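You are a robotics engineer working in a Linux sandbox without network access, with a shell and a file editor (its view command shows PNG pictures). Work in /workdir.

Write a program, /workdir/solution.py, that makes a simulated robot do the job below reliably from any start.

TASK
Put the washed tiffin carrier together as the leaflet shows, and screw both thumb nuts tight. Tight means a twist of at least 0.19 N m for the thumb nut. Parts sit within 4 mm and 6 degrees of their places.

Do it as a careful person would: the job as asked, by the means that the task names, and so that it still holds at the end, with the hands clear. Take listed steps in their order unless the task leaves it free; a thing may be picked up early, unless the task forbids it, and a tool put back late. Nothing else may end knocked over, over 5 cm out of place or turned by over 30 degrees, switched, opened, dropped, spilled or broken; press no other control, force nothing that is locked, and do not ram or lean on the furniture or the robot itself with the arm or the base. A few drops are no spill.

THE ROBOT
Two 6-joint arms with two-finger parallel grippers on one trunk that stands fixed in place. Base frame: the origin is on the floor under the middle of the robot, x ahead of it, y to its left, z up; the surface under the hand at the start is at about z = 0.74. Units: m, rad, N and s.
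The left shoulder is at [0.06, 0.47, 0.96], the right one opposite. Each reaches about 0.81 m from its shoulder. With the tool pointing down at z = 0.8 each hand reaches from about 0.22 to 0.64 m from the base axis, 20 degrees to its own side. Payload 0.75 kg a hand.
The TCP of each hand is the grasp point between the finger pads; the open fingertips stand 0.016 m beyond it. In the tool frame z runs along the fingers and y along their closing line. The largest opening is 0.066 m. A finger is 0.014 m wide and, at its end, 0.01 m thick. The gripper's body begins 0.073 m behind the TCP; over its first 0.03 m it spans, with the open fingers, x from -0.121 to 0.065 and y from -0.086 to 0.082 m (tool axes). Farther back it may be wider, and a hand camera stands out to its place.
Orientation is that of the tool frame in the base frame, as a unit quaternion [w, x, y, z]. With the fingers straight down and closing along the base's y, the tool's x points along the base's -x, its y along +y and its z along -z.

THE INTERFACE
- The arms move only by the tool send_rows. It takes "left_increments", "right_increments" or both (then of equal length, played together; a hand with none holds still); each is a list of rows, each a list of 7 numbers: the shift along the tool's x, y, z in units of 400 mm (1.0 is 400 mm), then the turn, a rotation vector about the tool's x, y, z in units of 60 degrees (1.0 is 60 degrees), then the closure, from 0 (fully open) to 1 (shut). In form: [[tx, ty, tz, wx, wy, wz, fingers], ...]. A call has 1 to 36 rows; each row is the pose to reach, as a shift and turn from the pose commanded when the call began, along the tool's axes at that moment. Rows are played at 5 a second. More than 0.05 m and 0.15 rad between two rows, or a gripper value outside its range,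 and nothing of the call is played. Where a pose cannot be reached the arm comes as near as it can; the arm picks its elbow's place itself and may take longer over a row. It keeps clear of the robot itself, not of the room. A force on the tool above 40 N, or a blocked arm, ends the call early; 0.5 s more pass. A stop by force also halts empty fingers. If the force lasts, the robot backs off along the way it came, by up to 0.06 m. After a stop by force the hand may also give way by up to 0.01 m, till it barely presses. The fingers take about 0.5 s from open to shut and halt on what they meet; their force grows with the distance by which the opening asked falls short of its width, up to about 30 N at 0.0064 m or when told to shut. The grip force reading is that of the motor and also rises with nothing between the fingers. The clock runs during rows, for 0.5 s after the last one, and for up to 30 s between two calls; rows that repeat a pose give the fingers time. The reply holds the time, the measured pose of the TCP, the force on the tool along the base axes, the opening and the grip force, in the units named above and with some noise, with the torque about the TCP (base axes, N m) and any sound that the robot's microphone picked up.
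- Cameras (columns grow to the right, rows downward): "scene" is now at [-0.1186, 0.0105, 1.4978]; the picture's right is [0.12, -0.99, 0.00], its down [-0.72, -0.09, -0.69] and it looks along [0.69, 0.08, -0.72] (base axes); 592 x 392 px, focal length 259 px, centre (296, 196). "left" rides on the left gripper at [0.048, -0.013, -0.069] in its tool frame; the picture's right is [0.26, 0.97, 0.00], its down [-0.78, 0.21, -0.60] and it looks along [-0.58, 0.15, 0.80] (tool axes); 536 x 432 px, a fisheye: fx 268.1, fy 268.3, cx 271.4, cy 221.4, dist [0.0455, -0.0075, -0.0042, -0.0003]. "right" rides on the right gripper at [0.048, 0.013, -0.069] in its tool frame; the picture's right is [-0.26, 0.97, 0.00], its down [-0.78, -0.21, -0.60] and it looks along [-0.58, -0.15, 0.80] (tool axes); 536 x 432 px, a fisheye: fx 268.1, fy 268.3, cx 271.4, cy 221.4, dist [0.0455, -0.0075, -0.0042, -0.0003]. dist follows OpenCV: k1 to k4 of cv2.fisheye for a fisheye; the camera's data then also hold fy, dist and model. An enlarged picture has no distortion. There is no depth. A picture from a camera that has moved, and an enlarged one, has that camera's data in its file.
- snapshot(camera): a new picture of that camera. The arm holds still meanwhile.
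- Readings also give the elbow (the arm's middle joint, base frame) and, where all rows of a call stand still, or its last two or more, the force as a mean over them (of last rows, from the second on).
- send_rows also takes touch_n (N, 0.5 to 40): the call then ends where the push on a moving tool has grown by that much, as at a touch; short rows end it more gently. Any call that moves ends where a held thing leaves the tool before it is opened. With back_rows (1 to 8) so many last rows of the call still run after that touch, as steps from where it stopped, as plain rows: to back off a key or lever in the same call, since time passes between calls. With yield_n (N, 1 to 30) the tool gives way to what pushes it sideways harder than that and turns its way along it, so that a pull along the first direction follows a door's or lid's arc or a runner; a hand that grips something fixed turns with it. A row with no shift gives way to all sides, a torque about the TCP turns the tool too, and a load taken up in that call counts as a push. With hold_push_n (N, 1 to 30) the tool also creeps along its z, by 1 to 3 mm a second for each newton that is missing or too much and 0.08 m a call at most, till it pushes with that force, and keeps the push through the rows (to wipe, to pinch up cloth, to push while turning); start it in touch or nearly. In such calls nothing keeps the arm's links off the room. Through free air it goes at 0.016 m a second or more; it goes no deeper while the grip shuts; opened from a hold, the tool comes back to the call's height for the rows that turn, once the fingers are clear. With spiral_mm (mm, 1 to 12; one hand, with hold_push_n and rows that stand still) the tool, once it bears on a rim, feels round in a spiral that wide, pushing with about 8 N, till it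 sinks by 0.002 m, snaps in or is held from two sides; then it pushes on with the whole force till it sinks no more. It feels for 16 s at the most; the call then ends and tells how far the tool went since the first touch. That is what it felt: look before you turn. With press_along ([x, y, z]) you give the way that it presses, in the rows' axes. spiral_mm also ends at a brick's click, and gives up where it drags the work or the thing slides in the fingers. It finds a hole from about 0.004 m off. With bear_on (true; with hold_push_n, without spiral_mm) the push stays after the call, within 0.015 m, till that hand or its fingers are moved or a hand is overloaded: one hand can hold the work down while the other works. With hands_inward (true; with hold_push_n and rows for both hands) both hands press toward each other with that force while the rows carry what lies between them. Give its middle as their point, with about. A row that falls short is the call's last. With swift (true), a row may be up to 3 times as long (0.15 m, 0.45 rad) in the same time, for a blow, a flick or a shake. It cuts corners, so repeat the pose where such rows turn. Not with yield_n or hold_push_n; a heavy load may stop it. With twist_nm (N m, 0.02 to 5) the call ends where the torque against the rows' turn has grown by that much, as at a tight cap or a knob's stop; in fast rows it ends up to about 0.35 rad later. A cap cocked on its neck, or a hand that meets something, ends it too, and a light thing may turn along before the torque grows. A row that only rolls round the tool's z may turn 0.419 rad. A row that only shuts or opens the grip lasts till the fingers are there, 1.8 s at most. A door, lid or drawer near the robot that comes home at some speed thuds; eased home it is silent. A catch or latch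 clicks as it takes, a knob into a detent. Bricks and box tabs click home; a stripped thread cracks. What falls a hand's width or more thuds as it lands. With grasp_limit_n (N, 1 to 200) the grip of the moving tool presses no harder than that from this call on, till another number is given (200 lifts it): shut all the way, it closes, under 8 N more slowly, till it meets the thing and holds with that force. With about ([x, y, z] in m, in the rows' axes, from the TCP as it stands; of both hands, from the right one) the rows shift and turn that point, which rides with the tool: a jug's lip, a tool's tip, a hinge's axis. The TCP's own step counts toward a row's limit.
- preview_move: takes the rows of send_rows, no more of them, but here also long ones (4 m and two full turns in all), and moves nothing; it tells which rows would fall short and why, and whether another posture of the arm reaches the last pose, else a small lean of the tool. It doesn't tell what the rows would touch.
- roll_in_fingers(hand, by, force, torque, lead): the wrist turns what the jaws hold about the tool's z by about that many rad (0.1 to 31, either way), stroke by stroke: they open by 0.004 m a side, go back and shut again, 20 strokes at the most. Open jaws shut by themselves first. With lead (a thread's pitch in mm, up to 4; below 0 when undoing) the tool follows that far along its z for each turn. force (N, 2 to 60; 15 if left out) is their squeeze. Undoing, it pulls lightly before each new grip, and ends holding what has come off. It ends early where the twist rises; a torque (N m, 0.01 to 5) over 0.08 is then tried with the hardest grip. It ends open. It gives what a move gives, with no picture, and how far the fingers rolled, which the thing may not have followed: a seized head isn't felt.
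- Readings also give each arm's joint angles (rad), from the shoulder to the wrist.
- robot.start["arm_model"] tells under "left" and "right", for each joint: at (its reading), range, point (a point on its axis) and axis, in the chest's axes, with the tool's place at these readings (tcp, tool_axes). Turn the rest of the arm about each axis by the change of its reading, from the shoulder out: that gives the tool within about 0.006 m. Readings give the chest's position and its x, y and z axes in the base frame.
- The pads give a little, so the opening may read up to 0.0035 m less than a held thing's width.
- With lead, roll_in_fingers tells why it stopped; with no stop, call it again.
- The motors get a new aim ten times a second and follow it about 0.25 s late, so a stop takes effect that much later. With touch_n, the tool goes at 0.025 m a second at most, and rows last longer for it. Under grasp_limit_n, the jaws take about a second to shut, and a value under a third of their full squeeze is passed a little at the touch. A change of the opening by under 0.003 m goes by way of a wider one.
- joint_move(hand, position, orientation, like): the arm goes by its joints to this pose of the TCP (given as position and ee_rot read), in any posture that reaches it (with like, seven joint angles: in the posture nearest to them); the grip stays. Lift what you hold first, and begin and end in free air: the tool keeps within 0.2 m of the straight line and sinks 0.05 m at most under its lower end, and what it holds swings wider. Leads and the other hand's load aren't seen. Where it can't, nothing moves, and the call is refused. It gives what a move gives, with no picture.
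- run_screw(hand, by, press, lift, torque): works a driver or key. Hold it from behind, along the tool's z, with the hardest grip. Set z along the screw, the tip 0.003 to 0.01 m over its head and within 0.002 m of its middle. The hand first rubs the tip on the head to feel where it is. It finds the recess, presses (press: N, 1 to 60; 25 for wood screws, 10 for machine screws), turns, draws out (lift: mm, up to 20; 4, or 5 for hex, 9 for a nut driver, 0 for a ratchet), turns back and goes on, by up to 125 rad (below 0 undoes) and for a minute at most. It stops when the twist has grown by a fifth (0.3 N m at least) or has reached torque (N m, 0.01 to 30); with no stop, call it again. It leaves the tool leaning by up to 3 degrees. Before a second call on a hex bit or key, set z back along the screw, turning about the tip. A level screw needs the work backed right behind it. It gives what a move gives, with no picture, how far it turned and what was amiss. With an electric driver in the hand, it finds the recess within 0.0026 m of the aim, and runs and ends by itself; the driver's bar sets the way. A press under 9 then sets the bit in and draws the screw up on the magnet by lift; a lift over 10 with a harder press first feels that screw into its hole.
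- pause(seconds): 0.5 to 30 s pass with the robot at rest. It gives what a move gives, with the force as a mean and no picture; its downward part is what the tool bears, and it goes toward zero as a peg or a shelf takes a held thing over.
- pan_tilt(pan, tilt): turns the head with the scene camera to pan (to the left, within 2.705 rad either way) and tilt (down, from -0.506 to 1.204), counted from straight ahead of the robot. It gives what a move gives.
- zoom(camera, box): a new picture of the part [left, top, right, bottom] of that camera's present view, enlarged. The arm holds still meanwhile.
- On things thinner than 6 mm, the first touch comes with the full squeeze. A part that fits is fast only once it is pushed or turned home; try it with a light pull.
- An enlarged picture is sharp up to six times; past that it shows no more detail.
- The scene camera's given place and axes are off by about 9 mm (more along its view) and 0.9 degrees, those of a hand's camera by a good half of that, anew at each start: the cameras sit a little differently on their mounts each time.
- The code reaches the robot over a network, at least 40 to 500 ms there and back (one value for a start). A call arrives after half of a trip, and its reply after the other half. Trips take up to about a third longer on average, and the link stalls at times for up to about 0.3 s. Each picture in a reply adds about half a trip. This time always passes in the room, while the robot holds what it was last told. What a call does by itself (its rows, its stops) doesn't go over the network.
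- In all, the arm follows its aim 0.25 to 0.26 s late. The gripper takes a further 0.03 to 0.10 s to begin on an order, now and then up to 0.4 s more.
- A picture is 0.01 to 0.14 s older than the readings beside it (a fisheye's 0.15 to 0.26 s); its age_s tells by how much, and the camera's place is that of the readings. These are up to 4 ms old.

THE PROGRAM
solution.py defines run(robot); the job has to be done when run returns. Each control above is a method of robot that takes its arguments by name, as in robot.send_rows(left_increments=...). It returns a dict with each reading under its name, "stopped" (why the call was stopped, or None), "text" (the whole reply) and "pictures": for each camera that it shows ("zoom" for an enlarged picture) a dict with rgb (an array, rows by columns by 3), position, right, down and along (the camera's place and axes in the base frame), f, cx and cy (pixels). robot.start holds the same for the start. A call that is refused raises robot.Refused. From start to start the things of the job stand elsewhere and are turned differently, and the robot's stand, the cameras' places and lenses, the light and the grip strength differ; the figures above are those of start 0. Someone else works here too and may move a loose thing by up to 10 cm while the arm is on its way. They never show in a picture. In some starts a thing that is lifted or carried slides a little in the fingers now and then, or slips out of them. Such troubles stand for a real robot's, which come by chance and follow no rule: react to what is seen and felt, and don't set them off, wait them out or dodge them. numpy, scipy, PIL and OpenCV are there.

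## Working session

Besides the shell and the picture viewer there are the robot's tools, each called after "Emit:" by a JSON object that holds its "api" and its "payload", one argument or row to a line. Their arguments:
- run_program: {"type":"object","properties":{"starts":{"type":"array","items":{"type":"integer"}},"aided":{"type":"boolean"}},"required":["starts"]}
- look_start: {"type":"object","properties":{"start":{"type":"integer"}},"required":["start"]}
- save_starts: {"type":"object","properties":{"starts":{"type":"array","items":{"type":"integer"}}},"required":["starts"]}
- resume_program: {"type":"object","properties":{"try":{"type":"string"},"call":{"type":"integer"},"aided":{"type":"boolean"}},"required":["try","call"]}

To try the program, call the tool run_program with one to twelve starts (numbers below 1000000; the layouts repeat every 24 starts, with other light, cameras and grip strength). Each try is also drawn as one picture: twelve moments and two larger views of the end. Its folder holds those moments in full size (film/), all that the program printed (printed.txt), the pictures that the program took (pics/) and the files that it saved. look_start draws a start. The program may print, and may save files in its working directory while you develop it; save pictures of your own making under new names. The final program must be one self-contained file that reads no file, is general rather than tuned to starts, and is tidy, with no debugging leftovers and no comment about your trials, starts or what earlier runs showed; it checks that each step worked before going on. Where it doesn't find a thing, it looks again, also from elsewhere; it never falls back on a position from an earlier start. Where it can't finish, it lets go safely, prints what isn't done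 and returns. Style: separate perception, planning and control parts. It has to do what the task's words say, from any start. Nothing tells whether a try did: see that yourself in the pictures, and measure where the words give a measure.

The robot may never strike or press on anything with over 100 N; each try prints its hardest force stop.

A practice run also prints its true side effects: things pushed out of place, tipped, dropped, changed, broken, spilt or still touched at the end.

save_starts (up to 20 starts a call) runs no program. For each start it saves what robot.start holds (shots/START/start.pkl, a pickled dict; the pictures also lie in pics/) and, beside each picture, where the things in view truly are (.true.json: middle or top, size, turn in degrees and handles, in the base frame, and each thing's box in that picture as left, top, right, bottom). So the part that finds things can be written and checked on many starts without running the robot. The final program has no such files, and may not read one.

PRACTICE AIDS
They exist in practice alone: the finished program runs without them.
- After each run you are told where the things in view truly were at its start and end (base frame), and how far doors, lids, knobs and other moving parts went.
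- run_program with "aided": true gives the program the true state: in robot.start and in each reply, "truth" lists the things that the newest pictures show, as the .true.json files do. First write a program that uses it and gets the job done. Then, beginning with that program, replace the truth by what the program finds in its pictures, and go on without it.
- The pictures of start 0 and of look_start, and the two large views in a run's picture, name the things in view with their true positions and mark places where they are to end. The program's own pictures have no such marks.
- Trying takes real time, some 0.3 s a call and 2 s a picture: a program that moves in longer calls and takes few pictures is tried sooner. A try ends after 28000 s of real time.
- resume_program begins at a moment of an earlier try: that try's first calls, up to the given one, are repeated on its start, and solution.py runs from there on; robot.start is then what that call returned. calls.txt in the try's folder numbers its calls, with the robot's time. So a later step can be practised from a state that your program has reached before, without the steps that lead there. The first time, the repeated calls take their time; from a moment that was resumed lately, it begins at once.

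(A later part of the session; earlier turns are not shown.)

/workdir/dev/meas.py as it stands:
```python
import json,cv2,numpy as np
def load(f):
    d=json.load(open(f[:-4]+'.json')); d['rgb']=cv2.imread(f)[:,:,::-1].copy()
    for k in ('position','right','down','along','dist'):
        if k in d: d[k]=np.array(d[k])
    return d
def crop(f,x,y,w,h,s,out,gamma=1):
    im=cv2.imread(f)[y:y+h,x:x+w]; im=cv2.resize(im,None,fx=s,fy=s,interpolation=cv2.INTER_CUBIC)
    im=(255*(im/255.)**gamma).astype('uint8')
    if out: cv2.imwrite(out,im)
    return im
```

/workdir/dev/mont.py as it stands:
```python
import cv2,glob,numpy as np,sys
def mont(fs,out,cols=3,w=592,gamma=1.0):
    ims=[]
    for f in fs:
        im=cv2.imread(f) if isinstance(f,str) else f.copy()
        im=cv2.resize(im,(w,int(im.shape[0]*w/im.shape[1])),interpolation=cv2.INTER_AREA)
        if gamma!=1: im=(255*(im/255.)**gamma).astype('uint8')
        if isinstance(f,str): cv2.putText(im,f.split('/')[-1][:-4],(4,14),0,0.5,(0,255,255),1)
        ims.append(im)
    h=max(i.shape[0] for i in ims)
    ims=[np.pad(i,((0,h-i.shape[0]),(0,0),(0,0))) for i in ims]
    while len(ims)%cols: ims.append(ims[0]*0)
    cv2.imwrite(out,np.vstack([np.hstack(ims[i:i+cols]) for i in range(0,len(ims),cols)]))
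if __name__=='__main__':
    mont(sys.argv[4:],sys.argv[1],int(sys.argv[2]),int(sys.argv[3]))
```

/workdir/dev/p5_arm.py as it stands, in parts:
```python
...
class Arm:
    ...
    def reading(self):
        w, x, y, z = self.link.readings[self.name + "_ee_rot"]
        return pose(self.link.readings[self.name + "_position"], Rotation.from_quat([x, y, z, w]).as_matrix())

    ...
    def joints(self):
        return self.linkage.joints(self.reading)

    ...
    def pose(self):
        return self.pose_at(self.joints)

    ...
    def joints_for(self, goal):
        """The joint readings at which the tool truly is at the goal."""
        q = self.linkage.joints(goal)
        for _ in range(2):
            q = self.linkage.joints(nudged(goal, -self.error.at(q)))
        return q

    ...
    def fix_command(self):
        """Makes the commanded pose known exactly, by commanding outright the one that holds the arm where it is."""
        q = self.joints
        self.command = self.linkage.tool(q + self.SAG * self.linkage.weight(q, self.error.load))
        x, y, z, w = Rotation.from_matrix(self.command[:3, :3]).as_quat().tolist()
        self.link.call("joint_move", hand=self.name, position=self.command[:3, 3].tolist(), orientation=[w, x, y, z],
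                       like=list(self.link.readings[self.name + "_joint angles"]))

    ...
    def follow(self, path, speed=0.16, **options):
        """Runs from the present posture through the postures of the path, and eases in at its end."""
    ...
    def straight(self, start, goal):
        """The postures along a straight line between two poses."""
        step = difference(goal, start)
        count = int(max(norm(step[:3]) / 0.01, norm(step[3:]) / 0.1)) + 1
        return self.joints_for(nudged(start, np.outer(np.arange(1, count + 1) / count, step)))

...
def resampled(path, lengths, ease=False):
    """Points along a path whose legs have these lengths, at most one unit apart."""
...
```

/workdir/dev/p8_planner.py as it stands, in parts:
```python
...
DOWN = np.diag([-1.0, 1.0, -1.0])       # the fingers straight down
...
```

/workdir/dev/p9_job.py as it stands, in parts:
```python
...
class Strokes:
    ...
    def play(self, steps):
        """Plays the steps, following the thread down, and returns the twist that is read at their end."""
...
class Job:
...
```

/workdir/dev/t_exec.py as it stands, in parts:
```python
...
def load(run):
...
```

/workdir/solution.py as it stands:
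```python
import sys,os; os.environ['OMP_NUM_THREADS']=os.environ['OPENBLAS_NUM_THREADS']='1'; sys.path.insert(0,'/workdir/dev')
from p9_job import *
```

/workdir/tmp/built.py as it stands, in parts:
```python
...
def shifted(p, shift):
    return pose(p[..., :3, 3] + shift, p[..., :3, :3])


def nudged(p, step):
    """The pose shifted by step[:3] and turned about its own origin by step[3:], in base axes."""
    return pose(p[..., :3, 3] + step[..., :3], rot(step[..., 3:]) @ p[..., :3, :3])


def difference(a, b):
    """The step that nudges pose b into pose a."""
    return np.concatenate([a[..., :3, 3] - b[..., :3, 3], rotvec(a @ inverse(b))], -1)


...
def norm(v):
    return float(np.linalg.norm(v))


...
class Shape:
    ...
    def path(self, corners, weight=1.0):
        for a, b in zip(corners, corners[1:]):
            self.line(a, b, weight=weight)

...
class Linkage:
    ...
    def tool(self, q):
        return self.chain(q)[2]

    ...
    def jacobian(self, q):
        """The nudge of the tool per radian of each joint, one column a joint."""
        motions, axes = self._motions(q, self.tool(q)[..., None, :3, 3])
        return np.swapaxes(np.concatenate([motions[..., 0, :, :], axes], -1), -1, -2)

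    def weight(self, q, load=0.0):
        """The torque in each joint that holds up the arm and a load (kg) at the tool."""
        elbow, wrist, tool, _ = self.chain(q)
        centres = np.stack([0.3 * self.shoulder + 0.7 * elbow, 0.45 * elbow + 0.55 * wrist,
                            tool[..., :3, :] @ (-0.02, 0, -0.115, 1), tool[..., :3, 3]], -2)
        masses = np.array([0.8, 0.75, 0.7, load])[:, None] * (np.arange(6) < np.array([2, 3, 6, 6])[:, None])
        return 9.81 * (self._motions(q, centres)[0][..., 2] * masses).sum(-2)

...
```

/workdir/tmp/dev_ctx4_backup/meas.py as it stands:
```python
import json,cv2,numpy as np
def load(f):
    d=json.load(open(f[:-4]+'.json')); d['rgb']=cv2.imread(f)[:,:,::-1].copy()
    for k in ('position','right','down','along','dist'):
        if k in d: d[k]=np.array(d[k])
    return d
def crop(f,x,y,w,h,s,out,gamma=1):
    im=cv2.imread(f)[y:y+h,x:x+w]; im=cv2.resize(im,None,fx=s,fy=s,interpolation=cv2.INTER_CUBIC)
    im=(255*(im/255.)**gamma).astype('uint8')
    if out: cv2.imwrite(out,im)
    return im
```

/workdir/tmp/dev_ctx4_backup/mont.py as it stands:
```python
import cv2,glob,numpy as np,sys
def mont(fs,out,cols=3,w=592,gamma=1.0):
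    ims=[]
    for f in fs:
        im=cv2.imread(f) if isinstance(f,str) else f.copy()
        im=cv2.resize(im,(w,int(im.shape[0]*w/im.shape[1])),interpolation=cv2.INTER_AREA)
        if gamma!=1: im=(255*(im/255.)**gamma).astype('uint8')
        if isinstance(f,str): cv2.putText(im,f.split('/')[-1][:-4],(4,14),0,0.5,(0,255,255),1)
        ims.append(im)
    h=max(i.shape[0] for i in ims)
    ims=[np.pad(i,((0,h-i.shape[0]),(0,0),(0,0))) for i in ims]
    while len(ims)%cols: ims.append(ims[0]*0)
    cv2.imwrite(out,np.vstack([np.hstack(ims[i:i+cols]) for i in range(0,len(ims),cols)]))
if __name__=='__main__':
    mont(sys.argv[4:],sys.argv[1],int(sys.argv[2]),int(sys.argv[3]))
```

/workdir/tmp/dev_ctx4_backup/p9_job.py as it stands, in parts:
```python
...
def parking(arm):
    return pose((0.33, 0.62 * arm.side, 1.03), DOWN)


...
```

```bash
cd /workdir; cat > dev/x_dither.py <<'E'
import sys,os; os.environ['OMP_NUM_THREADS']='1'; sys.path.insert(0,'/workdir/dev')
from p9_job import *
import pickle
def run(robot):
    job=Job(robot); rng=np.random.default_rng(int(abs(robot.start['left_position'][0])*1e4)); out=[]
    for a in job.arms:
        a.fix_command(); a.follow(a.joints_for(np.array([pose(np.r_[a.reading[:2,3],1.03],DOWN),parking(a)])))
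    for a in job.arms:
        L=a.linkage
        goal=pose((rng.uniform(0.3,0.42),a.side*rng.uniform(0.03,0.12),1.0),rot(EZ*a.side*-rng.uniform(0,90)*DEG)@DOWN)
        g=L.joints(goal); a.follow(g[None])
        for rep in range(6):
          for amp,n,hold in ((1.5,8,1),(2.5,8,1),(1.5,16,1),(2.5,16,1),(3.5,16,1),(2.0,8,2),(2.5,28,1),(1.5,14,2)):
            g2=L.joints(nudged(goal,np.r_[rng.normal(size=3)*0.002,0,0,0]))
            away=nudged(goal,np.r_[rng.normal(size=3)*0.008,rng.normal(size=3)*0.02])
            a.follow(np.array([L.joints(away),g2]),0.05); r0=a.joints-g2
            w=L.weight(g2); band=a.FRICTION+a.LOAD_FRICTION*np.abs(w)
            env=amp*(1-np.arange(n)/n*0.85)*(-1)**np.arange(n); env=np.r_[np.repeat(env,hold),0]
            sg=np.array([1,1,-1,1,1,1]) if rep%2 else np.array([1,1,1,1,-1,1])
            a.play(L.tool(g2+a.SAG*w+np.outer(env,band*sg)))
            out.append(dict(arm=a.name,amp=amp,n=n,hold=hold,r0=r0,r1=a.joints-g2,g=g2,J=L.jacobian(g2),rep=rep,w=w))
        a.follow(a.joints_for(parking(a)[None]))
    pickle.dump(out,open('out.pkl','wb'))
E
cp dev/x_dither.py solution.py
```

```text
(no output)
```

Emit:
{"api": "run_program", "payload": {
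  "starts": [0,1,2,3],
  "aided": true
}}

```text
start 0: the program crashed; ended at 45 s after 15 calls; force stops 0; side effects: none; picture: runs/027_start0/film.png
truly, at the start (base frame, m): carrier frame middle [0.379, 0.065, 0.841], turned -90.0 degrees; food tin middle [0.56, -0.151, 0.777], turned 89.0 degrees; food tin middle [0.264, 0.29, 0.777], turned -68.0 degrees; food tin middle [0.539, 0.342, 0.777], turned 63.0 degrees; tin lid middle [0.274, -0.193, 0.766], turned 95.0 degrees; carrying handle middle [0.524, 0.065, 0.786], turned -87.0 degrees; thumb nut middle [0.248, -0.093, 0.758], turned 86.0 degrees; thumb nut middle [0.22, 0.145, 0.758], turned -110.0 degrees; brown draining board middle [0.399, 0.065, 0.745], turned -90.0 degrees; tiffin carrier leaflet middle [0.767, 0.111, 0.873], turned -87.0 degrees
truly, at the end (base frame, m): carrier frame middle [0.379, 0.065, 0.841], turned -90.0 degrees; food tin middle [0.56, -0.151, 0.777], turned 89.0 degrees; food tin middle [0.264, 0.29, 0.777], turned -68.0 degrees; food tin middle [0.539, 0.342, 0.777], turned 63.0 degrees; tin lid middle [0.274, -0.193, 0.766], turned 95.0 degrees; carrying handle middle [0.524, 0.065, 0.786], turned -87.0 degrees; thumb nut middle [0.248, -0.093, 0.758], turned 86.0 degrees; thumb nut middle [0.22, 0.145, 0.758], turned -110.0 degrees; brown draining board middle [0.399, 0.065, 0.745], turned -90.0 degrees; tiffin carrier leaflet middle [0.767, 0.111, 0.873], turned -87.0 degrees
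Traceback (most recent call last):
  File "/workdir/dev/p5_arm.py", line 22, in call
    reply = getattr(self.robot, control)(**arguments)
Refused: row 2 steps farther than a row can; nothing moved

During handling of the above exception, another exception occurred:

Traceback (most recent call last):
  File "solution.py", line 20, in run
    a.play(L.tool(g2+a.SAG*w+np.outer(env,band*sg)))
    ~~~~~~^^^^^^^^^^^^^^^^^^^^^^^^^^^^^^^^^^^^^^^^^^
  File "/workdir/dev/p5_arm.py", line 151, in play
    reply = self.link.call("send_rows", **{self.name + "_increments": rows.tolist()}, **options)
  File "/workdir/dev/p5_arm.py", line 24, in call
    raise Trouble(f"{control} was refused: {refusal}")
p5_arm.Trouble: send_rows was refused: row 2 steps farther than a row can; nothing moved

start 1: the program crashed; ended at 29 s after 9 calls; force stops 0; side effects: none; picture: runs/027_start1/film.png
truly, at the start (base frame, m): carrier frame middle [0.385, -0.06, 0.841], turned -90.0 degrees; food tin middle [0.548, -0.351, 0.777], turned -116.0 degrees; food tin middle [0.32, 0.148, 0.777], turned -96.0 degrees; food tin middle [0.515, 0.242, 0.777], turned 51.0 degrees; tin lid middle [0.292, -0.308, 0.766], turned 146.0 degrees; carrying handle middle [0.519, -0.126, 0.786], turned -75.0 degrees; thumb nut middle [0.305, -0.19, 0.758], turned -81.0 degrees; thumb nut middle [0.426, -0.186, 0.758], turned -25.0 degrees; brown draining board middle [0.405, -0.06, 0.745], turned -90.0 degrees; tiffin carrier leaflet middle [0.747, -0.008, 0.873], turned -91.0 degrees
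truly, at the end (base frame, m): carrier frame middle [0.385, -0.06, 0.841], turned -90.0 degrees; food tin middle [0.548, -0.351, 0.777], turned -116.0 degrees; food tin middle [0.32, 0.148, 0.777], turned -96.0 degrees; food tin middle [0.515, 0.242, 0.777], turned 51.0 degrees; tin lid middle [0.292, -0.308, 0.766], turned 146.0 degrees; carrying handle middle [0.519, -0.126, 0.786], turned -75.0 degrees; thumb nut middle [0.305, -0.19, 0.758], turned -81.0 degrees; thumb nut middle [0.426, -0.186, 0.758], turned -25.0 degrees; brown draining board middle [0.405, -0.06, 0.745], turned -90.0 degrees; tiffin carrier leaflet middle [0.747, -0.008, 0.873], turned -91.0 degrees
Traceback (most recent call last):
  File "/workdir/dev/p5_arm.py", line 22, in call
    reply = getattr(self.robot, control)(**arguments)
Refused: row 2 steps farther than a row can; nothing moved

During handling of the above exception, another exception occurred:

Traceback (most recent call last):
  File "solution.py", line 20, in run
    a.play(L.tool(g2+a.SAG*w+np.outer(env,band*sg)))
    ~~~~~~^^^^^^^^^^^^^^^^^^^^^^^^^^^^^^^^^^^^^^^^^^
  File "/workdir/dev/p5_arm.py", line 151, in play
    reply = self.link.call("send_rows", **{self.name + "_increments": rows.tolist()}, **options)
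  File "/workdir/dev/p5_arm.py", line 24, in call
    raise Trouble(f"{control} was refused: {refusal}")
p5_arm.Trouble: send_rows was refused: row 2 steps farther than a row can; nothing moved

start 2: the program crashed; ended at 44 s after 15 calls; force stops 0; side effects: none; picture: runs/027_start2/film.png
truly, at the start (base frame, m): carrier frame middle [0.355, 0.081, 0.841], turned 99.0 degrees; food tin middle [0.548, -0.174, 0.777], turned -95.0 degrees; food tin middle [0.281, 0.306, 0.777], turned 99.0 degrees; food tin middle [0.522, 0.313, 0.777], turned -47.0 degrees; tin lid middle [0.297, -0.147, 0.766], turned -143.0 degrees; carrying handle middle [0.524, 0.091, 0.786], turned -87.0 degrees; thumb nut middle [0.608, 0.123, 0.748], turned -135.0 degrees; thumb nut middle [0.201, 0.108, 0.752], turned 129.0 degrees; brown draining board middle [0.399, 0.092, 0.745], turned -90.0 degrees
truly, at the end (base frame, m): carrier frame middle [0.355, 0.081, 0.841], turned 99.0 degrees; food tin middle [0.548, -0.174, 0.777], turned -95.0 degrees; food tin middle [0.281, 0.306, 0.777], turned 99.0 degrees; food tin middle [0.522, 0.313, 0.777], turned -47.0 degrees; tin lid middle [0.297, -0.147, 0.766], turned -143.0 degrees; carrying handle middle [0.524, 0.091, 0.786], turned -87.0 degrees; thumb nut middle [0.608, 0.123, 0.748], turned -135.0 degrees; thumb nut middle [0.201, 0.108, 0.752], turned 129.0 degrees; brown draining board middle [0.399, 0.092, 0.745], turned -90.0 degrees
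Traceback (most recent call last):
  File "/workdir/dev/p5_arm.py", line 22, in call
    reply = getattr(self.robot, control)(**arguments)
Refused: row 2 steps farther than a row can; nothing moved

During handling of the above exception, another exception occurred:

Traceback (most recent call last):
  File "solution.py", line 20, in run
    a.play(L.tool(g2+a.SAG*w+np.outer(env,band*sg)))
    ~~~~~~^^^^^^^^^^^^^^^^^^^^^^^^^^^^^^^^^^^^^^^^^^
  File "/workdir/dev/p5_arm.py", line 151, in play
    reply = self.link.call("send_rows", **{self.name + "_increments": rows.tolist()}, **options)
  File "/workdir/dev/p5_arm.py", line 24, in call
    raise Trouble(f"{control} was refused: {refusal}")
p5_arm.Trouble: send_rows was refused: row 2 steps farther than a row can; nothing moved

start 3: the program crashed; ended at 43 s after 15 calls; force stops 0; side effects: none; picture: runs/027_start3/film.png
truly, at the start (base frame, m): carrier frame middle [0.423, 0.004, 0.841], turned -89.0 degrees; food tin middle [0.553, -0.311, 0.777], turned -38.0 degrees; food tin middle [0.322, 0.197, 0.777], turned -75.0 degrees; food tin middle [0.551, 0.254, 0.777], turned 91.0 degrees; tin lid middle [0.353, -0.25, 0.766], turned 70.0 degrees; carrying handle middle [0.579, 0.048, 0.786], turned -81.0 degrees; thumb nut middle [0.328, -0.109, 0.758], turned 78.0 degrees; thumb nut middle [0.525, -0.03, 0.758], turned -171.0 degrees; brown draining board middle [0.443, 0.005, 0.745], turned -89.0 degrees; tiffin carrier leaflet middle [0.767, 0.048, 0.873], turned -90.0 degrees
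truly, at the end (base frame, m): carrier frame middle [0.423, 0.004, 0.841], turned -89.0 degrees; food tin middle [0.553, -0.311, 0.777], turned -38.0 degrees; food tin middle [0.322, 0.197, 0.777], turned -75.0 degrees; food tin middle [0.551, 0.254, 0.777], turned 91.0 degrees; tin lid middle [0.353, -0.25, 0.766], turned 70.0 degrees; carrying handle middle [0.579, 0.048, 0.786], turned -81.0 degrees; thumb nut middle [0.328, -0.109, 0.758], turned 78.0 degrees; thumb nut middle [0.525, -0.03, 0.758], turned -171.0 degrees; brown draining board middle [0.443, 0.005, 0.745], turned -89.0 degrees
Traceback (most recent call last):
  File "/workdir/dev/p5_arm.py", line 22, in call
    reply = getattr(self.robot, control)(**arguments)
Refused: row 2 steps farther than a row can; nothing moved

During handling of the above exception, another exception occurred:

Traceback (most recent call last):
  File "solution.py", line 20, in run
    a.play(L.tool(g2+a.SAG*w+np.outer(env,band*sg)))
    ~~~~~~^^^^^^^^^^^^^^^^^^^^^^^^^^^^^^^^^^^^^^^^^^
  File "/workdir/dev/p5_arm.py", line 151, in play
    reply = self.link.call("send_rows", **{self.name + "_increments": rows.tolist()}, **options)
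  File "/workdir/dev/p5_arm.py", line 24, in call
    raise Trouble(f"{control} was refused: {refusal}")
p5_arm.Trouble: send_rows was refused: row 2 steps farther than a row can; nothing moved
```

```bash
cd /workdir; python - <<'E'
import pickle,glob,numpy as np
np.set_printoptions(linewidth=200,suppress=True,precision=2)
from collections import defaultdict
R=defaultdict(list)
for f in sorted(glob.glob('runs/027_*/out.pkl')):
    O=pickle.load(open(f,'rb'))
    for arm in('left','right'):
        A=[o for o in O if o['arm']==arm]; m=np.median([o['r1'] for o in A],0); print(f[5:15],arm,'bias',m*1e3,'mm',(A[0]['J']@m)[:3]*1e3,'w',A[0]['w'])
        for o in A:
            R[(o['amp'],o['n'],o['hold'])].append(np.r_[o['r1']-m,(o['J']@(o['r1']-m))[:3]]); R['none'].append(np.r_[o['r0'],(o['J']@o['r0'])[:3]])
for k,v in R.items(): print(k,'mean',np.mean(v,0)*1e3,'sd',np.std(v,0)*1e3)
E
```

```text
(no output)
```

```bash
cd /workdir; sed -i 's/in ((1.5,8,1),(2.5,8,1),(1.5,16,1),(2.5,16,1),(3.5,16,1),(2.0,8,2),(2.5,28,1),(1.5,14,2)):/in ((1.5,8,1),(2.2,8,1),(1.5,16,1),(2.2,16,1),(1.1,16,1),(1.6,8,2),(2.0,28,1),(1.3,14,2)):/' dev/x_dither.py; cp dev/x_dither.py solution.py; cat > dev/a_dither.py <<'E'
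import pickle,glob,sys,numpy as np
np.set_printoptions(linewidth=200,suppress=True,precision=2)
from collections import defaultdict
R=defaultdict(list)
for f in sorted(glob.glob(f'/workdir/runs/{sys.argv[1]}_*/out.pkl')):
    O=pickle.load(open(f,'rb'))
    for arm in('left','right'):
        A=[o for o in O if o['arm']==arm]; m=np.median([o['r1'] for o in A],0); print(f[14:24],arm,'bias',m*1e3,'mm',(A[0]['J']@m)[:3]*1e3,'w',A[0]['w'])
        for o in A:
            R[(o['amp'],o['n'],o['hold'],o['rep']%2)].append(np.r_[o['r1']-m,(o['J']@(o['r1']-m))[:3]]); R[(0,)].append(np.r_[o['r0'],(o['J']@o['r0'])[:3]])
for k,v in sorted(R.items()): print(k,'mean',np.mean(v,0)*1e3,'sd',np.std(v,0)*1e3)
E
```

```text
(no output)
```

Emit:
{"api": "run_program", "payload": {
  "starts": [0,1],
  "aided": true
}}

```text
start 0: the program ran to its end; ended at 680 s after 200 calls; force stops 0; side effects: none; picture: runs/028_start0/film.png
truly, at the start (base frame, m): carrier frame middle [0.379, 0.065, 0.841], turned -90.0 degrees; food tin middle [0.56, -0.151, 0.777], turned 89.0 degrees; food tin middle [0.264, 0.29, 0.777], turned -68.0 degrees; food tin middle [0.539, 0.342, 0.777], turned 63.0 degrees; tin lid middle [0.274, -0.193, 0.766], turned 95.0 degrees; carrying handle middle [0.524, 0.065, 0.786], turned -87.0 degrees; thumb nut middle [0.248, -0.093, 0.758], turned 86.0 degrees; thumb nut middle [0.22, 0.145, 0.758], turned -110.0 degrees; brown draining board middle [0.399, 0.065, 0.745], turned -90.0 degrees; tiffin carrier leaflet middle [0.767, 0.111, 0.873], turned -87.0 degrees
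truly, at the end (base frame, m): carrier frame middle [0.379, 0.065, 0.841], turned -90.0 degrees; food tin middle [0.56, -0.151, 0.777], turned 89.0 degrees; food tin middle [0.264, 0.29, 0.777], turned -68.0 degrees; food tin middle [0.539, 0.342, 0.777], turned 63.0 degrees; tin lid middle [0.274, -0.193, 0.766], turned 95.0 degrees; carrying handle middle [0.524, 0.065, 0.786], turned -87.0 degrees; thumb nut middle [0.248, -0.093, 0.758], turned 86.0 degrees; thumb nut middle [0.22, 0.145, 0.758], turned -110.0 degrees

start 1: the program crashed; ended at 52 s after 15 calls; force stops 1, the hardest at 40 N; side effects: none; picture: runs/028_start1/film.png
truly, at the start (base frame, m): carrier frame middle [0.385, -0.06, 0.841], turned -90.0 degrees; food tin middle [0.548, -0.351, 0.777], turned -116.0 degrees; food tin middle [0.32, 0.148, 0.777], turned -96.0 degrees; food tin middle [0.515, 0.242, 0.777], turned 51.0 degrees; tin lid middle [0.292, -0.308, 0.766], turned 146.0 degrees; carrying handle middle [0.519, -0.126, 0.786], turned -75.0 degrees; thumb nut middle [0.305, -0.19, 0.758], turned -81.0 degrees; thumb nut middle [0.426, -0.186, 0.758], turned -25.0 degrees; brown draining board middle [0.405, -0.06, 0.745], turned -90.0 degrees; tiffin carrier leaflet middle [0.747, -0.008, 0.873], turned -91.0 degrees
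truly, at the end (base frame, m): carrier frame middle [0.385, -0.06, 0.841], turned -90.0 degrees; food tin middle [0.548, -0.351, 0.777], turned -116.0 degrees; food tin middle [0.32, 0.148, 0.777], turned -96.0 degrees; food tin middle [0.515, 0.242, 0.777], turned 51.0 degrees; tin lid middle [0.292, -0.308, 0.766], turned 146.0 degrees; carrying handle middle [0.519, -0.126, 0.786], turned -75.0 degrees; thumb nut middle [0.305, -0.19, 0.758], turned -81.0 degrees; thumb nut middle [0.426, -0.186, 0.758], turned -25.0 degrees; brown draining board middle [0.405, -0.06, 0.745], turned -90.0 degrees; tiffin carrier leaflet middle [0.747, -0.008, 0.873], turned -91.0 degrees
Traceback (most recent call last):
  File "solution.py", line 20, in run
    a.play(L.tool(g2+a.SAG*w+np.outer(env,band*sg)))
    ~~~~~~^^^^^^^^^^^^^^^^^^^^^^^^^^^^^^^^^^^^^^^^^^
  File "/workdir/dev/p5_arm.py", line 157, in play
    raise Trouble(f"the {self.name} arm was stopped: {reply['stopped']}")
p5_arm.Trouble: the left arm was stopped: stopped in row 17 (left hand): the force on the tool passed its limit at 40 N (the readings are from after the stop); the commanded pose is now the measured one
```

```bash
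cd /workdir; python dev/a_dither.py 028
```

```text
028_start0 left bias [-0.1  -0.69 -0.07  0.   -0.4   1.75] mm [ 0.   -0.08  0.37] w [ 0.   -7.4  -3.41 -0.02 -0.14  0.  ]
028_start0 right bias [ 0.47 -0.19  1.58  0.17 -2.74  1.82] mm [-0.09  0.3  -0.39] w [ 0.   -6.52 -3.39 -0.07 -0.12  0.  ]
(0,) mean [-0.05 -0.98  1.05 -0.06 -1.34  0.99 -0.03 -0.18  0.16] sd [1.35 2.21 3.54 1.84 3.54 2.19 0.7  0.75 0.85]
(1.1, 16, 1, 0) mean [-0.01 -1.04 -0.81  0.63  0.55  0.85  0.22  0.17  0.74] sd [1.03 0.98 2.03 0.84 2.73 1.02 0.41 0.5  0.5 ]
(1.1, 16, 1, 1) mean [-0.27 -1.3   1.45  0.52 -0.58 -1.76 -0.34 -0.43  0.17] sd [0.96 1.08 1.39 1.11 3.16 1.81 0.41 0.43 0.51]
(1.3, 14, 2, 0) mean [-0.46  0.28 -0.62 -0.75  0.89 -1.03 -0.14 -0.65  0.04] sd [0.59 1.51 2.21 1.56 1.8  2.29 0.34 0.35 1.05]
(1.3, 14, 2, 1) mean [-0.25 -0.3   0.55 -1.44  1.21 -1.64 -0.46 -0.23 -0.03] sd [0.47 0.54 2.2  1.97 1.57 1.65 0.57 0.23 0.55]
(1.5, 8, 1, 0) mean [-0.05  0.58 -0.73 -0.02  0.47 -2.08  0.19  0.01 -0.07] sd [0.73 1.92 3.12 0.71 3.71 2.06 0.45 0.64 0.8 ]
(1.5, 8, 1, 1) mean [-0.5   1.08 -0.69  0.17  0.64 -0.72 -0.2  -0.08 -0.31] sd [0.96 0.89 3.45 0.72 2.34 1.66 0.62 0.4  0.81]
(1.5, 16, 1, 0) mean [ 0.01 -0.17 -0.16  0.76 -1.28 -1.37  0.28  0.22  0.14] sd [0.42 1.01 1.16 0.61 1.3  2.54 0.21 0.35 0.42]
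(1.5, 16, 1, 1) mean [-0.15 -0.85  0.01  0.19  0.31 -0.3   0.21  0.03  0.41] sd [0.93 1.6  2.84 1.84 2.16 1.73 0.69 0.37 0.84]
(1.6, 8, 2, 0) mean [-0.27 -2.1   1.27  0.04 -0.42  0.31  0.05 -0.31  0.67] sd [0.59 2.89 2.23 1.58 2.99 1.   0.23 0.59 1.61]
(1.6, 8, 2, 1) mean [-0.36 -0.15 -0.36  0.35  1.57 -0.44 -0.16 -0.07  0.18] sd [0.62 0.8  1.78 1.54 1.96 0.95 0.55 0.38 0.47]
(2.0, 28, 1, 0) mean [ 1.02 -0.55  1.63 -1.01  0.04  0.87 -0.06  0.32 -0.23] sd [0.48 0.76 2.43 1.14 2.13 1.89 0.15 0.49 1.03]
(2.0, 28, 1, 1) mean [ 0.26 -1.42  0.6   0.01  0.27  0.87 -0.06  0.04  0.49] sd [0.93 1.85 2.26 1.04 2.38 1.17 0.59 0.33 0.63]
(2.2, 8, 1, 0) mean [ 0.5   1.19  1.43 -0.63 -2.02  0.36  0.01 -0.1  -1.04] sd [0.49 2.16 2.37 1.45 2.12 2.12 0.36 0.37 0.84]
(2.2, 8, 1, 1) mean [ 0.87  1.52  0.84  0.85 -1.44 -0.95  0.14  0.21 -0.98] sd [0.76 1.4  2.53 1.02 3.21 1.23 0.62 0.47 0.91]
(2.2, 16, 1, 0) mean [-0.16  1.77 -1.65 -0.46  0.38 -0.58  0.03  0.09 -0.36] sd [0.39 1.55 2.39 1.07 1.26 0.98 0.41 0.49 0.62]
(2.2, 16, 1, 1) mean [ 0.28  0.68 -0.32 -0.71  0.76  0.39 -0.1   0.27 -0.23] sd [1.12 1.82 2.02 0.96 3.15 2.22 0.57 0.63 0.77]
```

```bash
cd /workdir; cat > dev/x_prof.py <<'E'
import sys,os; os.environ['OMP_NUM_THREADS']='1'; sys.path.insert(0,'/workdir/dev')
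from p9_job import *
import pickle
def follow(self,path,speed,hold,scale,fade):
    path=np.r_[self.joints[None],path]; path=resampled(path,np.abs(np.diff(path,axis=0)).max(1)/0.02)
    tools=self.linkage.tool(path); steps=difference(tools[1:],tools[:-1])
    lengths=np.maximum(np.linalg.norm(steps[:,:3],axis=1)/(0.2*speed),np.linalg.norm(steps[:,3:],axis=1)/0.11)
    rows=resampled(path,lengths,ease=True)[1:]; moves=np.diff(np.r_[path[:1],rows],axis=0)
    sliding=np.sign(moves)*(np.abs(rows-path[0]).max(0)>0.0008)*scale
    tail=np.r_[np.ones(hold),np.linspace(1,0,fade+1)[1:]]
    rows,sliding=np.r_[rows,np.repeat(rows[-1:],len(tail),0)],np.r_[sliding,np.outer(tail,sliding[-1])]
    w=self.linkage.weight(rows,0); self.play(self.linkage.tool(rows+self.SAG*w+sliding*(self.FRICTION+self.LOAD_FRICTION*np.abs(w))))
V=[(0.04,1,1,1),(0.04,4,1,1),(0.04,0,1,1),(0.012,1,1,1),(0.04,4,0.7,1),(0.04,1,1,4),(0.012,0,1,1),(0.04,4,0,1)]
def run(robot):
    job=Job(robot); rng=np.random.default_rng(int(abs(robot.start['left_position'][0])*1e4)); out=[]
    for a in job.arms:
        a.fix_command(); a.follow(a.joints_for(np.array([pose(np.r_[a.reading[:2,3],1.03],DOWN),parking(a)])))
    a=job.arms[rng.integers(2)]; L=a.linkage
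    goal=pose((rng.uniform(0.33,0.40),a.side*rng.uniform(0.03,0.09),0.98),rot(EZ*a.side*-rng.uniform(0,90)*DEG)@DOWN)
    a.follow(L.joints(shifted(goal,EZ*0.03))[None])
    for rep in range(10):
        for k,v in enumerate(V):
            g=nudged(goal,np.r_[rng.normal(size=2)*0.0007,0,0,0,0]); up=shifted(g,EZ*0.012)
            follow(a,np.r_[a.straight(a.pose,up),a.straight(up,g)],*v); q=L.joints(g)
            out.append(dict(v=v,r=a.joints-q,J=L.jacobian(q)))
    pickle.dump(out,open('out.pkl','wb'))
E
cp dev/x_prof.py solution.py;  cat > dev/a_prof.py <<'E'
import pickle,glob,sys,numpy as np
np.set_printoptions(linewidth=200,suppress=True,precision=1)
from collections import defaultdict
R=defaultdict(list); M=defaultdict(list)
for f in sorted(glob.glob(f'/workdir/runs/{sys.argv[1]}_*/out.pkl')):
    O=pickle.load(open(f,'rb'))
    for v in sorted({o['v'] for o in O}):
        X=np.array([np.r_[o['r'],(o['J']@o['r'])[:3]] for o in O if o['v']==v])*1e3; R[v]+=list(X-X.mean(0)); M[v].append(X.mean(0))
for k,v in sorted(R.items()): print(k,'sd',np.std(v,0).round(2),'xy %.2f'%np.hypot(*np.std(v,0)[6:8]),'\n      means',*[m[[1,2,4,6,7,8]] for m in M[k]])
E
```

```text
(no output)
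```

Emit:
{"api": "run_program", "payload": {
  "starts": [0,1,2],
  "aided": true
}}

```text
start 0: the program ran to its end; ended at 264 s after 85 calls; force stops 0; side effects: none; picture: runs/029_start0/film.png
truly, at the start (base frame, m): carrier frame middle [0.379, 0.065, 0.841], turned -90.0 degrees; food tin middle [0.56, -0.151, 0.777], turned 89.0 degrees; food tin middle [0.264, 0.29, 0.777], turned -68.0 degrees; food tin middle [0.539, 0.342, 0.777], turned 63.0 degrees; tin lid middle [0.274, -0.193, 0.766], turned 95.0 degrees; carrying handle middle [0.524, 0.065, 0.786], turned -87.0 degrees; thumb nut middle [0.248, -0.093, 0.758], turned 86.0 degrees; thumb nut middle [0.22, 0.145, 0.758], turned -110.0 degrees; brown draining board middle [0.399, 0.065, 0.745], turned -90.0 degrees; tiffin carrier leaflet middle [0.767, 0.111, 0.873], turned -87.0 degrees
truly, at the end (base frame, m): carrier frame middle [0.379, 0.065, 0.841], turned -90.0 degrees; food tin middle [0.56, -0.151, 0.777], turned 89.0 degrees; food tin middle [0.264, 0.29, 0.777], turned -68.0 degrees; food tin middle [0.539, 0.342, 0.777], turned 63.0 degrees; tin lid middle [0.274, -0.193, 0.766], turned 95.0 degrees; carrying handle middle [0.524, 0.065, 0.786], turned -87.0 degrees; thumb nut middle [0.248, -0.093, 0.758], turned 86.0 degrees; thumb nut middle [0.22, 0.145, 0.758], turned -110.0 degrees; brown draining board middle [0.399, 0.065, 0.745], turned -90.0 degrees; tiffin carrier leaflet middle [0.767, 0.111, 0.873], turned -87.0 degrees

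start 1: the program ran to its end; ended at 279 s after 85 calls; force stops 0; side effects: none; picture: runs/029_start1/film.png
truly, at the start (base frame, m): carrier frame middle [0.385, -0.06, 0.841], turned -90.0 degrees; food tin middle [0.548, -0.351, 0.777], turned -116.0 degrees; food tin middle [0.32, 0.148, 0.777], turned -96.0 degrees; food tin middle [0.515, 0.242, 0.777], turned 51.0 degrees; tin lid middle [0.292, -0.308, 0.766], turned 146.0 degrees; carrying handle middle [0.519, -0.126, 0.786], turned -75.0 degrees; thumb nut middle [0.305, -0.19, 0.758], turned -81.0 degrees; thumb nut middle [0.426, -0.186, 0.758], turned -25.0 degrees; brown draining board middle [0.405, -0.06, 0.745], turned -90.0 degrees; tiffin carrier leaflet middle [0.747, -0.008, 0.873], turned -91.0 degrees
truly, at the end (base frame, m): carrier frame middle [0.385, -0.06, 0.841], turned -90.0 degrees; food tin middle [0.548, -0.351, 0.777], turned -116.0 degrees; food tin middle [0.32, 0.148, 0.777], turned -96.0 degrees; food tin middle [0.515, 0.242, 0.777], turned 51.0 degrees; tin lid middle [0.292, -0.308, 0.766], turned 146.0 degrees; carrying handle middle [0.519, -0.126, 0.786], turned -75.0 degrees; thumb nut middle [0.305, -0.19, 0.758], turned -81.0 degrees; thumb nut middle [0.426, -0.186, 0.758], turned -25.0 degrees; brown draining board middle [0.405, -0.06, 0.745], turned -90.0 degrees; steamer pot middle [0.322, 0.934, 0.827], turned -123.0 degrees; tiffin carrier leaflet middle [0.747, -0.008, 0.873], turned -91.0 degrees

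start 2: the program ran to its end; ended at 271 s after 85 calls; force stops 0; side effects: none; picture: runs/029_start2/film.png
truly, at the start (base frame, m): carrier frame middle [0.355, 0.081, 0.841], turned 99.0 degrees; food tin middle [0.548, -0.174, 0.777], turned -95.0 degrees; food tin middle [0.281, 0.306, 0.777], turned 99.0 degrees; food tin middle [0.522, 0.313, 0.777], turned -47.0 degrees; tin lid middle [0.297, -0.147, 0.766], turned -143.0 degrees; carrying handle middle [0.524, 0.091, 0.786], turned -87.0 degrees; thumb nut middle [0.608, 0.123, 0.748], turned -135.0 degrees; thumb nut middle [0.201, 0.108, 0.752], turned 129.0 degrees; brown draining board middle [0.399, 0.092, 0.745], turned -90.0 degrees
truly, at the end (base frame, m): carrier frame middle [0.355, 0.081, 0.841], turned 99.0 degrees; food tin middle [0.548, -0.174, 0.777], turned -95.0 degrees; food tin middle [0.281, 0.306, 0.777], turned 99.0 degrees; food tin middle [0.522, 0.313, 0.777], turned -47.0 degrees; tin lid middle [0.297, -0.147, 0.766], turned -143.0 degrees; carrying handle middle [0.524, 0.091, 0.786], turned -87.0 degrees; thumb nut middle [0.608, 0.123, 0.748], turned -135.0 degrees; thumb nut middle [0.201, 0.108, 0.752], turned 129.0 degrees; brown draining board middle [0.399, 0.092, 0.745], turned -90.0 degrees; tiffin carrier leaflet middle [0.755, 0.045, 0.873], turned -88.0 degrees
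```

```bash
cd /workdir; python dev/a_prof.py 029
```

```text
(0.012, 0, 1, 1) sd [1.1 2.1 3.6 1.1 3.9 2.1 0.6 0.8 0.8] xy 0.98 
      means [ 0.2  0.1  1.1 -0.1  0.2 -0.1] [ 1.3  0.2 -1.8  0.4  0.1 -0.7] [-1.5  3.9 -1.4 -0.6 -0.3 -0.4]
(0.012, 1, 1, 1) sd [1.  1.6 2.4 1.1 3.1 1.7 0.5 0.5 0.8] xy 0.69 
      means [ 0.4  1.   0.3 -0.2  0.2 -0.5] [ 1.6 -1.  -0.9  0.4  0.3 -0.5] [-0.4  0.9  1.2 -0.3 -0.3 -0.1]
(0.04, 0, 1, 1) sd [1.  1.9 2.6 1.3 2.9 1.9 0.6 0.6 0.8] xy 0.81 
      means [ 1.6 -3.8  3.2 -0.1 -0.3  0.4] [ 0.6 -1.6 -1.4  0.5  0.4  0.2] [-0.2  1.   0.8 -0.2 -0.3 -0.2]
(0.04, 1, 1, 1) sd [1.1 1.8 3.5 1.4 2.5 2.2 0.6 0.6 0.9] xy 0.87 
      means [ 0.4 -0.5  1.1 -0.1  0.1 -0.1] [ 2.3 -3.1 -0.2  0.6  0.5 -0.2] [ 0.6 -0.4  0.1  0.1  0.  -0.2]
(0.04, 1, 1, 4) sd [0.7 1.9 3.2 1.5 3.2 1.8 0.5 0.4 1. ] xy 0.64 
      means [ 1.1  0.1  1.3 -0.3  0.1 -0.6] [ 2.3 -1.7  1.3  0.2  0.  -0.6] [ 1.9 -0.2 -0.1  0.   0.1 -0.9]
(0.04, 4, 0, 1) sd [1.8 4.  4.3 1.3 3.6 2.4 0.8 0.6 2.2] xy 0.98 
      means [ -2.1 -10.5   4.1   0.8  -1.    4.2] [ 1.  -7.9  0.5  0.9  1.4  1.9] [ 0.  -6.4  0.6  0.3  1.2  1.9]
(0.04, 4, 0.7, 1) sd [1.2 2.5 2.9 1.5 2.9 1.6 0.6 0.7 1.2] xy 0.91 
      means [-0.5 -2.2 -0.1  0.4 -0.2  0.9] [ 1.3 -4.1  0.1  0.5  0.8  0.6] [ 1.3 -5.3  3.7 -0.2  0.6  0.9]
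(0.04, 4, 1, 1) sd [0.8 2.2 3.5 1.4 2.7 2.  0.5 0.7 1. ] xy 0.85 
      means [ 0.4 -0.1 -0.1  0.1  0.  -0.2] [ 1.4  0.5 -2.6  0.4  0.2 -0.8] [ 2.1 -0.4 -1.7  0.1  0.5 -1. ]
```

```bash
cd /workdir/runs/026_start39; grep -e '#128 ' -e '#144 ' -e '#148 ' -e '#152 ' log.txt | cut -c1-150; ls ov | sed -n '95,110p' | tr '\n' ' '
```

```text
 394.6 #128    picture 59
 394.6 #128    picture 60
 394.6 #128    picture 61
 394.6 #128 obs left surprise    0.3   -0.5    1.0 |  0.36   0.25  -0.21 fit 0.74 of 358 [0.67 0.84]
 394.6 #128 obs right surprise    0.4   -0.3    0.1 | -0.02   0.07  -0.05 fit 0.80 of 1030 [0.67 0.84]
 394.6 #128 look    0.3    0.4   89.8 |  0.68  -0.21   0.19 miss 0.4 mouth 86 [0.67 0.84]
 432.3 #144    picture 71
 432.3 #144    picture 72
 432.3 #144    picture 73
 432.3 #144 obs left surprise   -0.1   -0.4   -0.3 | -0.19   0.01  -0.11 fit 0.68 of 401 [0.74 0.84]
 432.3 #144 obs right surprise   -0.0    0.0   -0.1 |  0.07   0.00   0.00 fit 0.81 of 1013 [0.74 0.84]
 432.3 #144 look   -3.7   -0.8   80.2 |  0.29   4.91  -0.20 miss 1.3 mouth 86 [0.74 0.84]
 443.0 #148    picture 74
 443.0 #148    picture 75
 443.0 #148    picture 76
 443.0 #148 obs left surprise    0.2   -0.6    0.4 |  0.04   0.02  -0.14 fit 0.65 of 293 [0.73 0.84]
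 443.0 #148 obs right surprise    0.1   -0.0   -0.0 |  0.08  -0.00  -0.01 fit 0.80 of 1025 [0.73 0.84]
 443.0 #148 look    1.4   -1.9   89.4 |  0.29  -0.45   2.17 miss 5.0 mouth 86 [0.73 0.84]
 452.6 #152    picture 77
 452.6 #152    picture 78
 452.6 #152    picture 79
 452.6 #152 obs left surprise   -0.1   -0.1    0.1 |  0.20   0.04  -0.06 fit 0.67 of 300 [0.73 0.84]
 452.6 #152 obs right surprise    0.0    0.1   -0.0 |  0.06  -0.01  -0.01 fit 0.81 of 1024 [0.73 0.84]
 452.6 #152 look    0.8   -0.8   88.8 |  0.20  -0.23  -1.80 miss 3.4 mouth 86 [0.73 0.84]
095_obs.jpg 096_obs.jpg 097_obs.jpg 098_stack.jpg 099_found.jpg 100_found.jpg 101_found.jpg 102_found.jpg 103_found.jpg 104_found.jpg 105_survey.jpg 106_obs.jpg 107_obs.jpg 108_obs.jpg 109_obs.jpg 110_obs.jpg 
```

```bash
cd /workdir/runs/026_start39; python ../../dev/mont.py ../../tmp/m.png 3 660 ov/059_obs.jpg ov/060_obs.jpg ov/061_obs.jpg ov/074_obs.jpg ov/075_obs.jpg ov/076_obs.jpg; cat ../../dev/dbg.py
```

```text
from p2_vision import *
from meas import load
from mont import mont
def overlay(view,things,screens=(),s=2,gamma=0.8,box=None):
    im=(255*(view.rgb[:,:,::-1]/255.)**gamma).astype('uint8')
    im=cv2.resize(im,None,fx=s,fy=s,interpolation=cv2.INTER_CUBIC)
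    for t in things:
        o=Outline(view,t,[*things,*screens])
        if not len(o): continue
        o.search(4); g,b,_,_=o.pulls(1.2)
        for p,bb in zip(o.pixels,b):
            x,y=((p+0.5)*s-0.5)
            cv2.circle(im,(int(round(x)),int(round(y))),1 if s>1 else 0,(0,255,0) if bb>0.5 else (0,0,255),-1)
    if box is not None: im=im[box[1]*s:box[3]*s,box[0]*s:box[2]*s]
    return im
def fmt(d): return ' '.join(f'{x:6.1f}' for x in d[:3]*1000)+' |'+' '.join(f'{x:6.2f}' for x in np.degrees(d[3:]))
```

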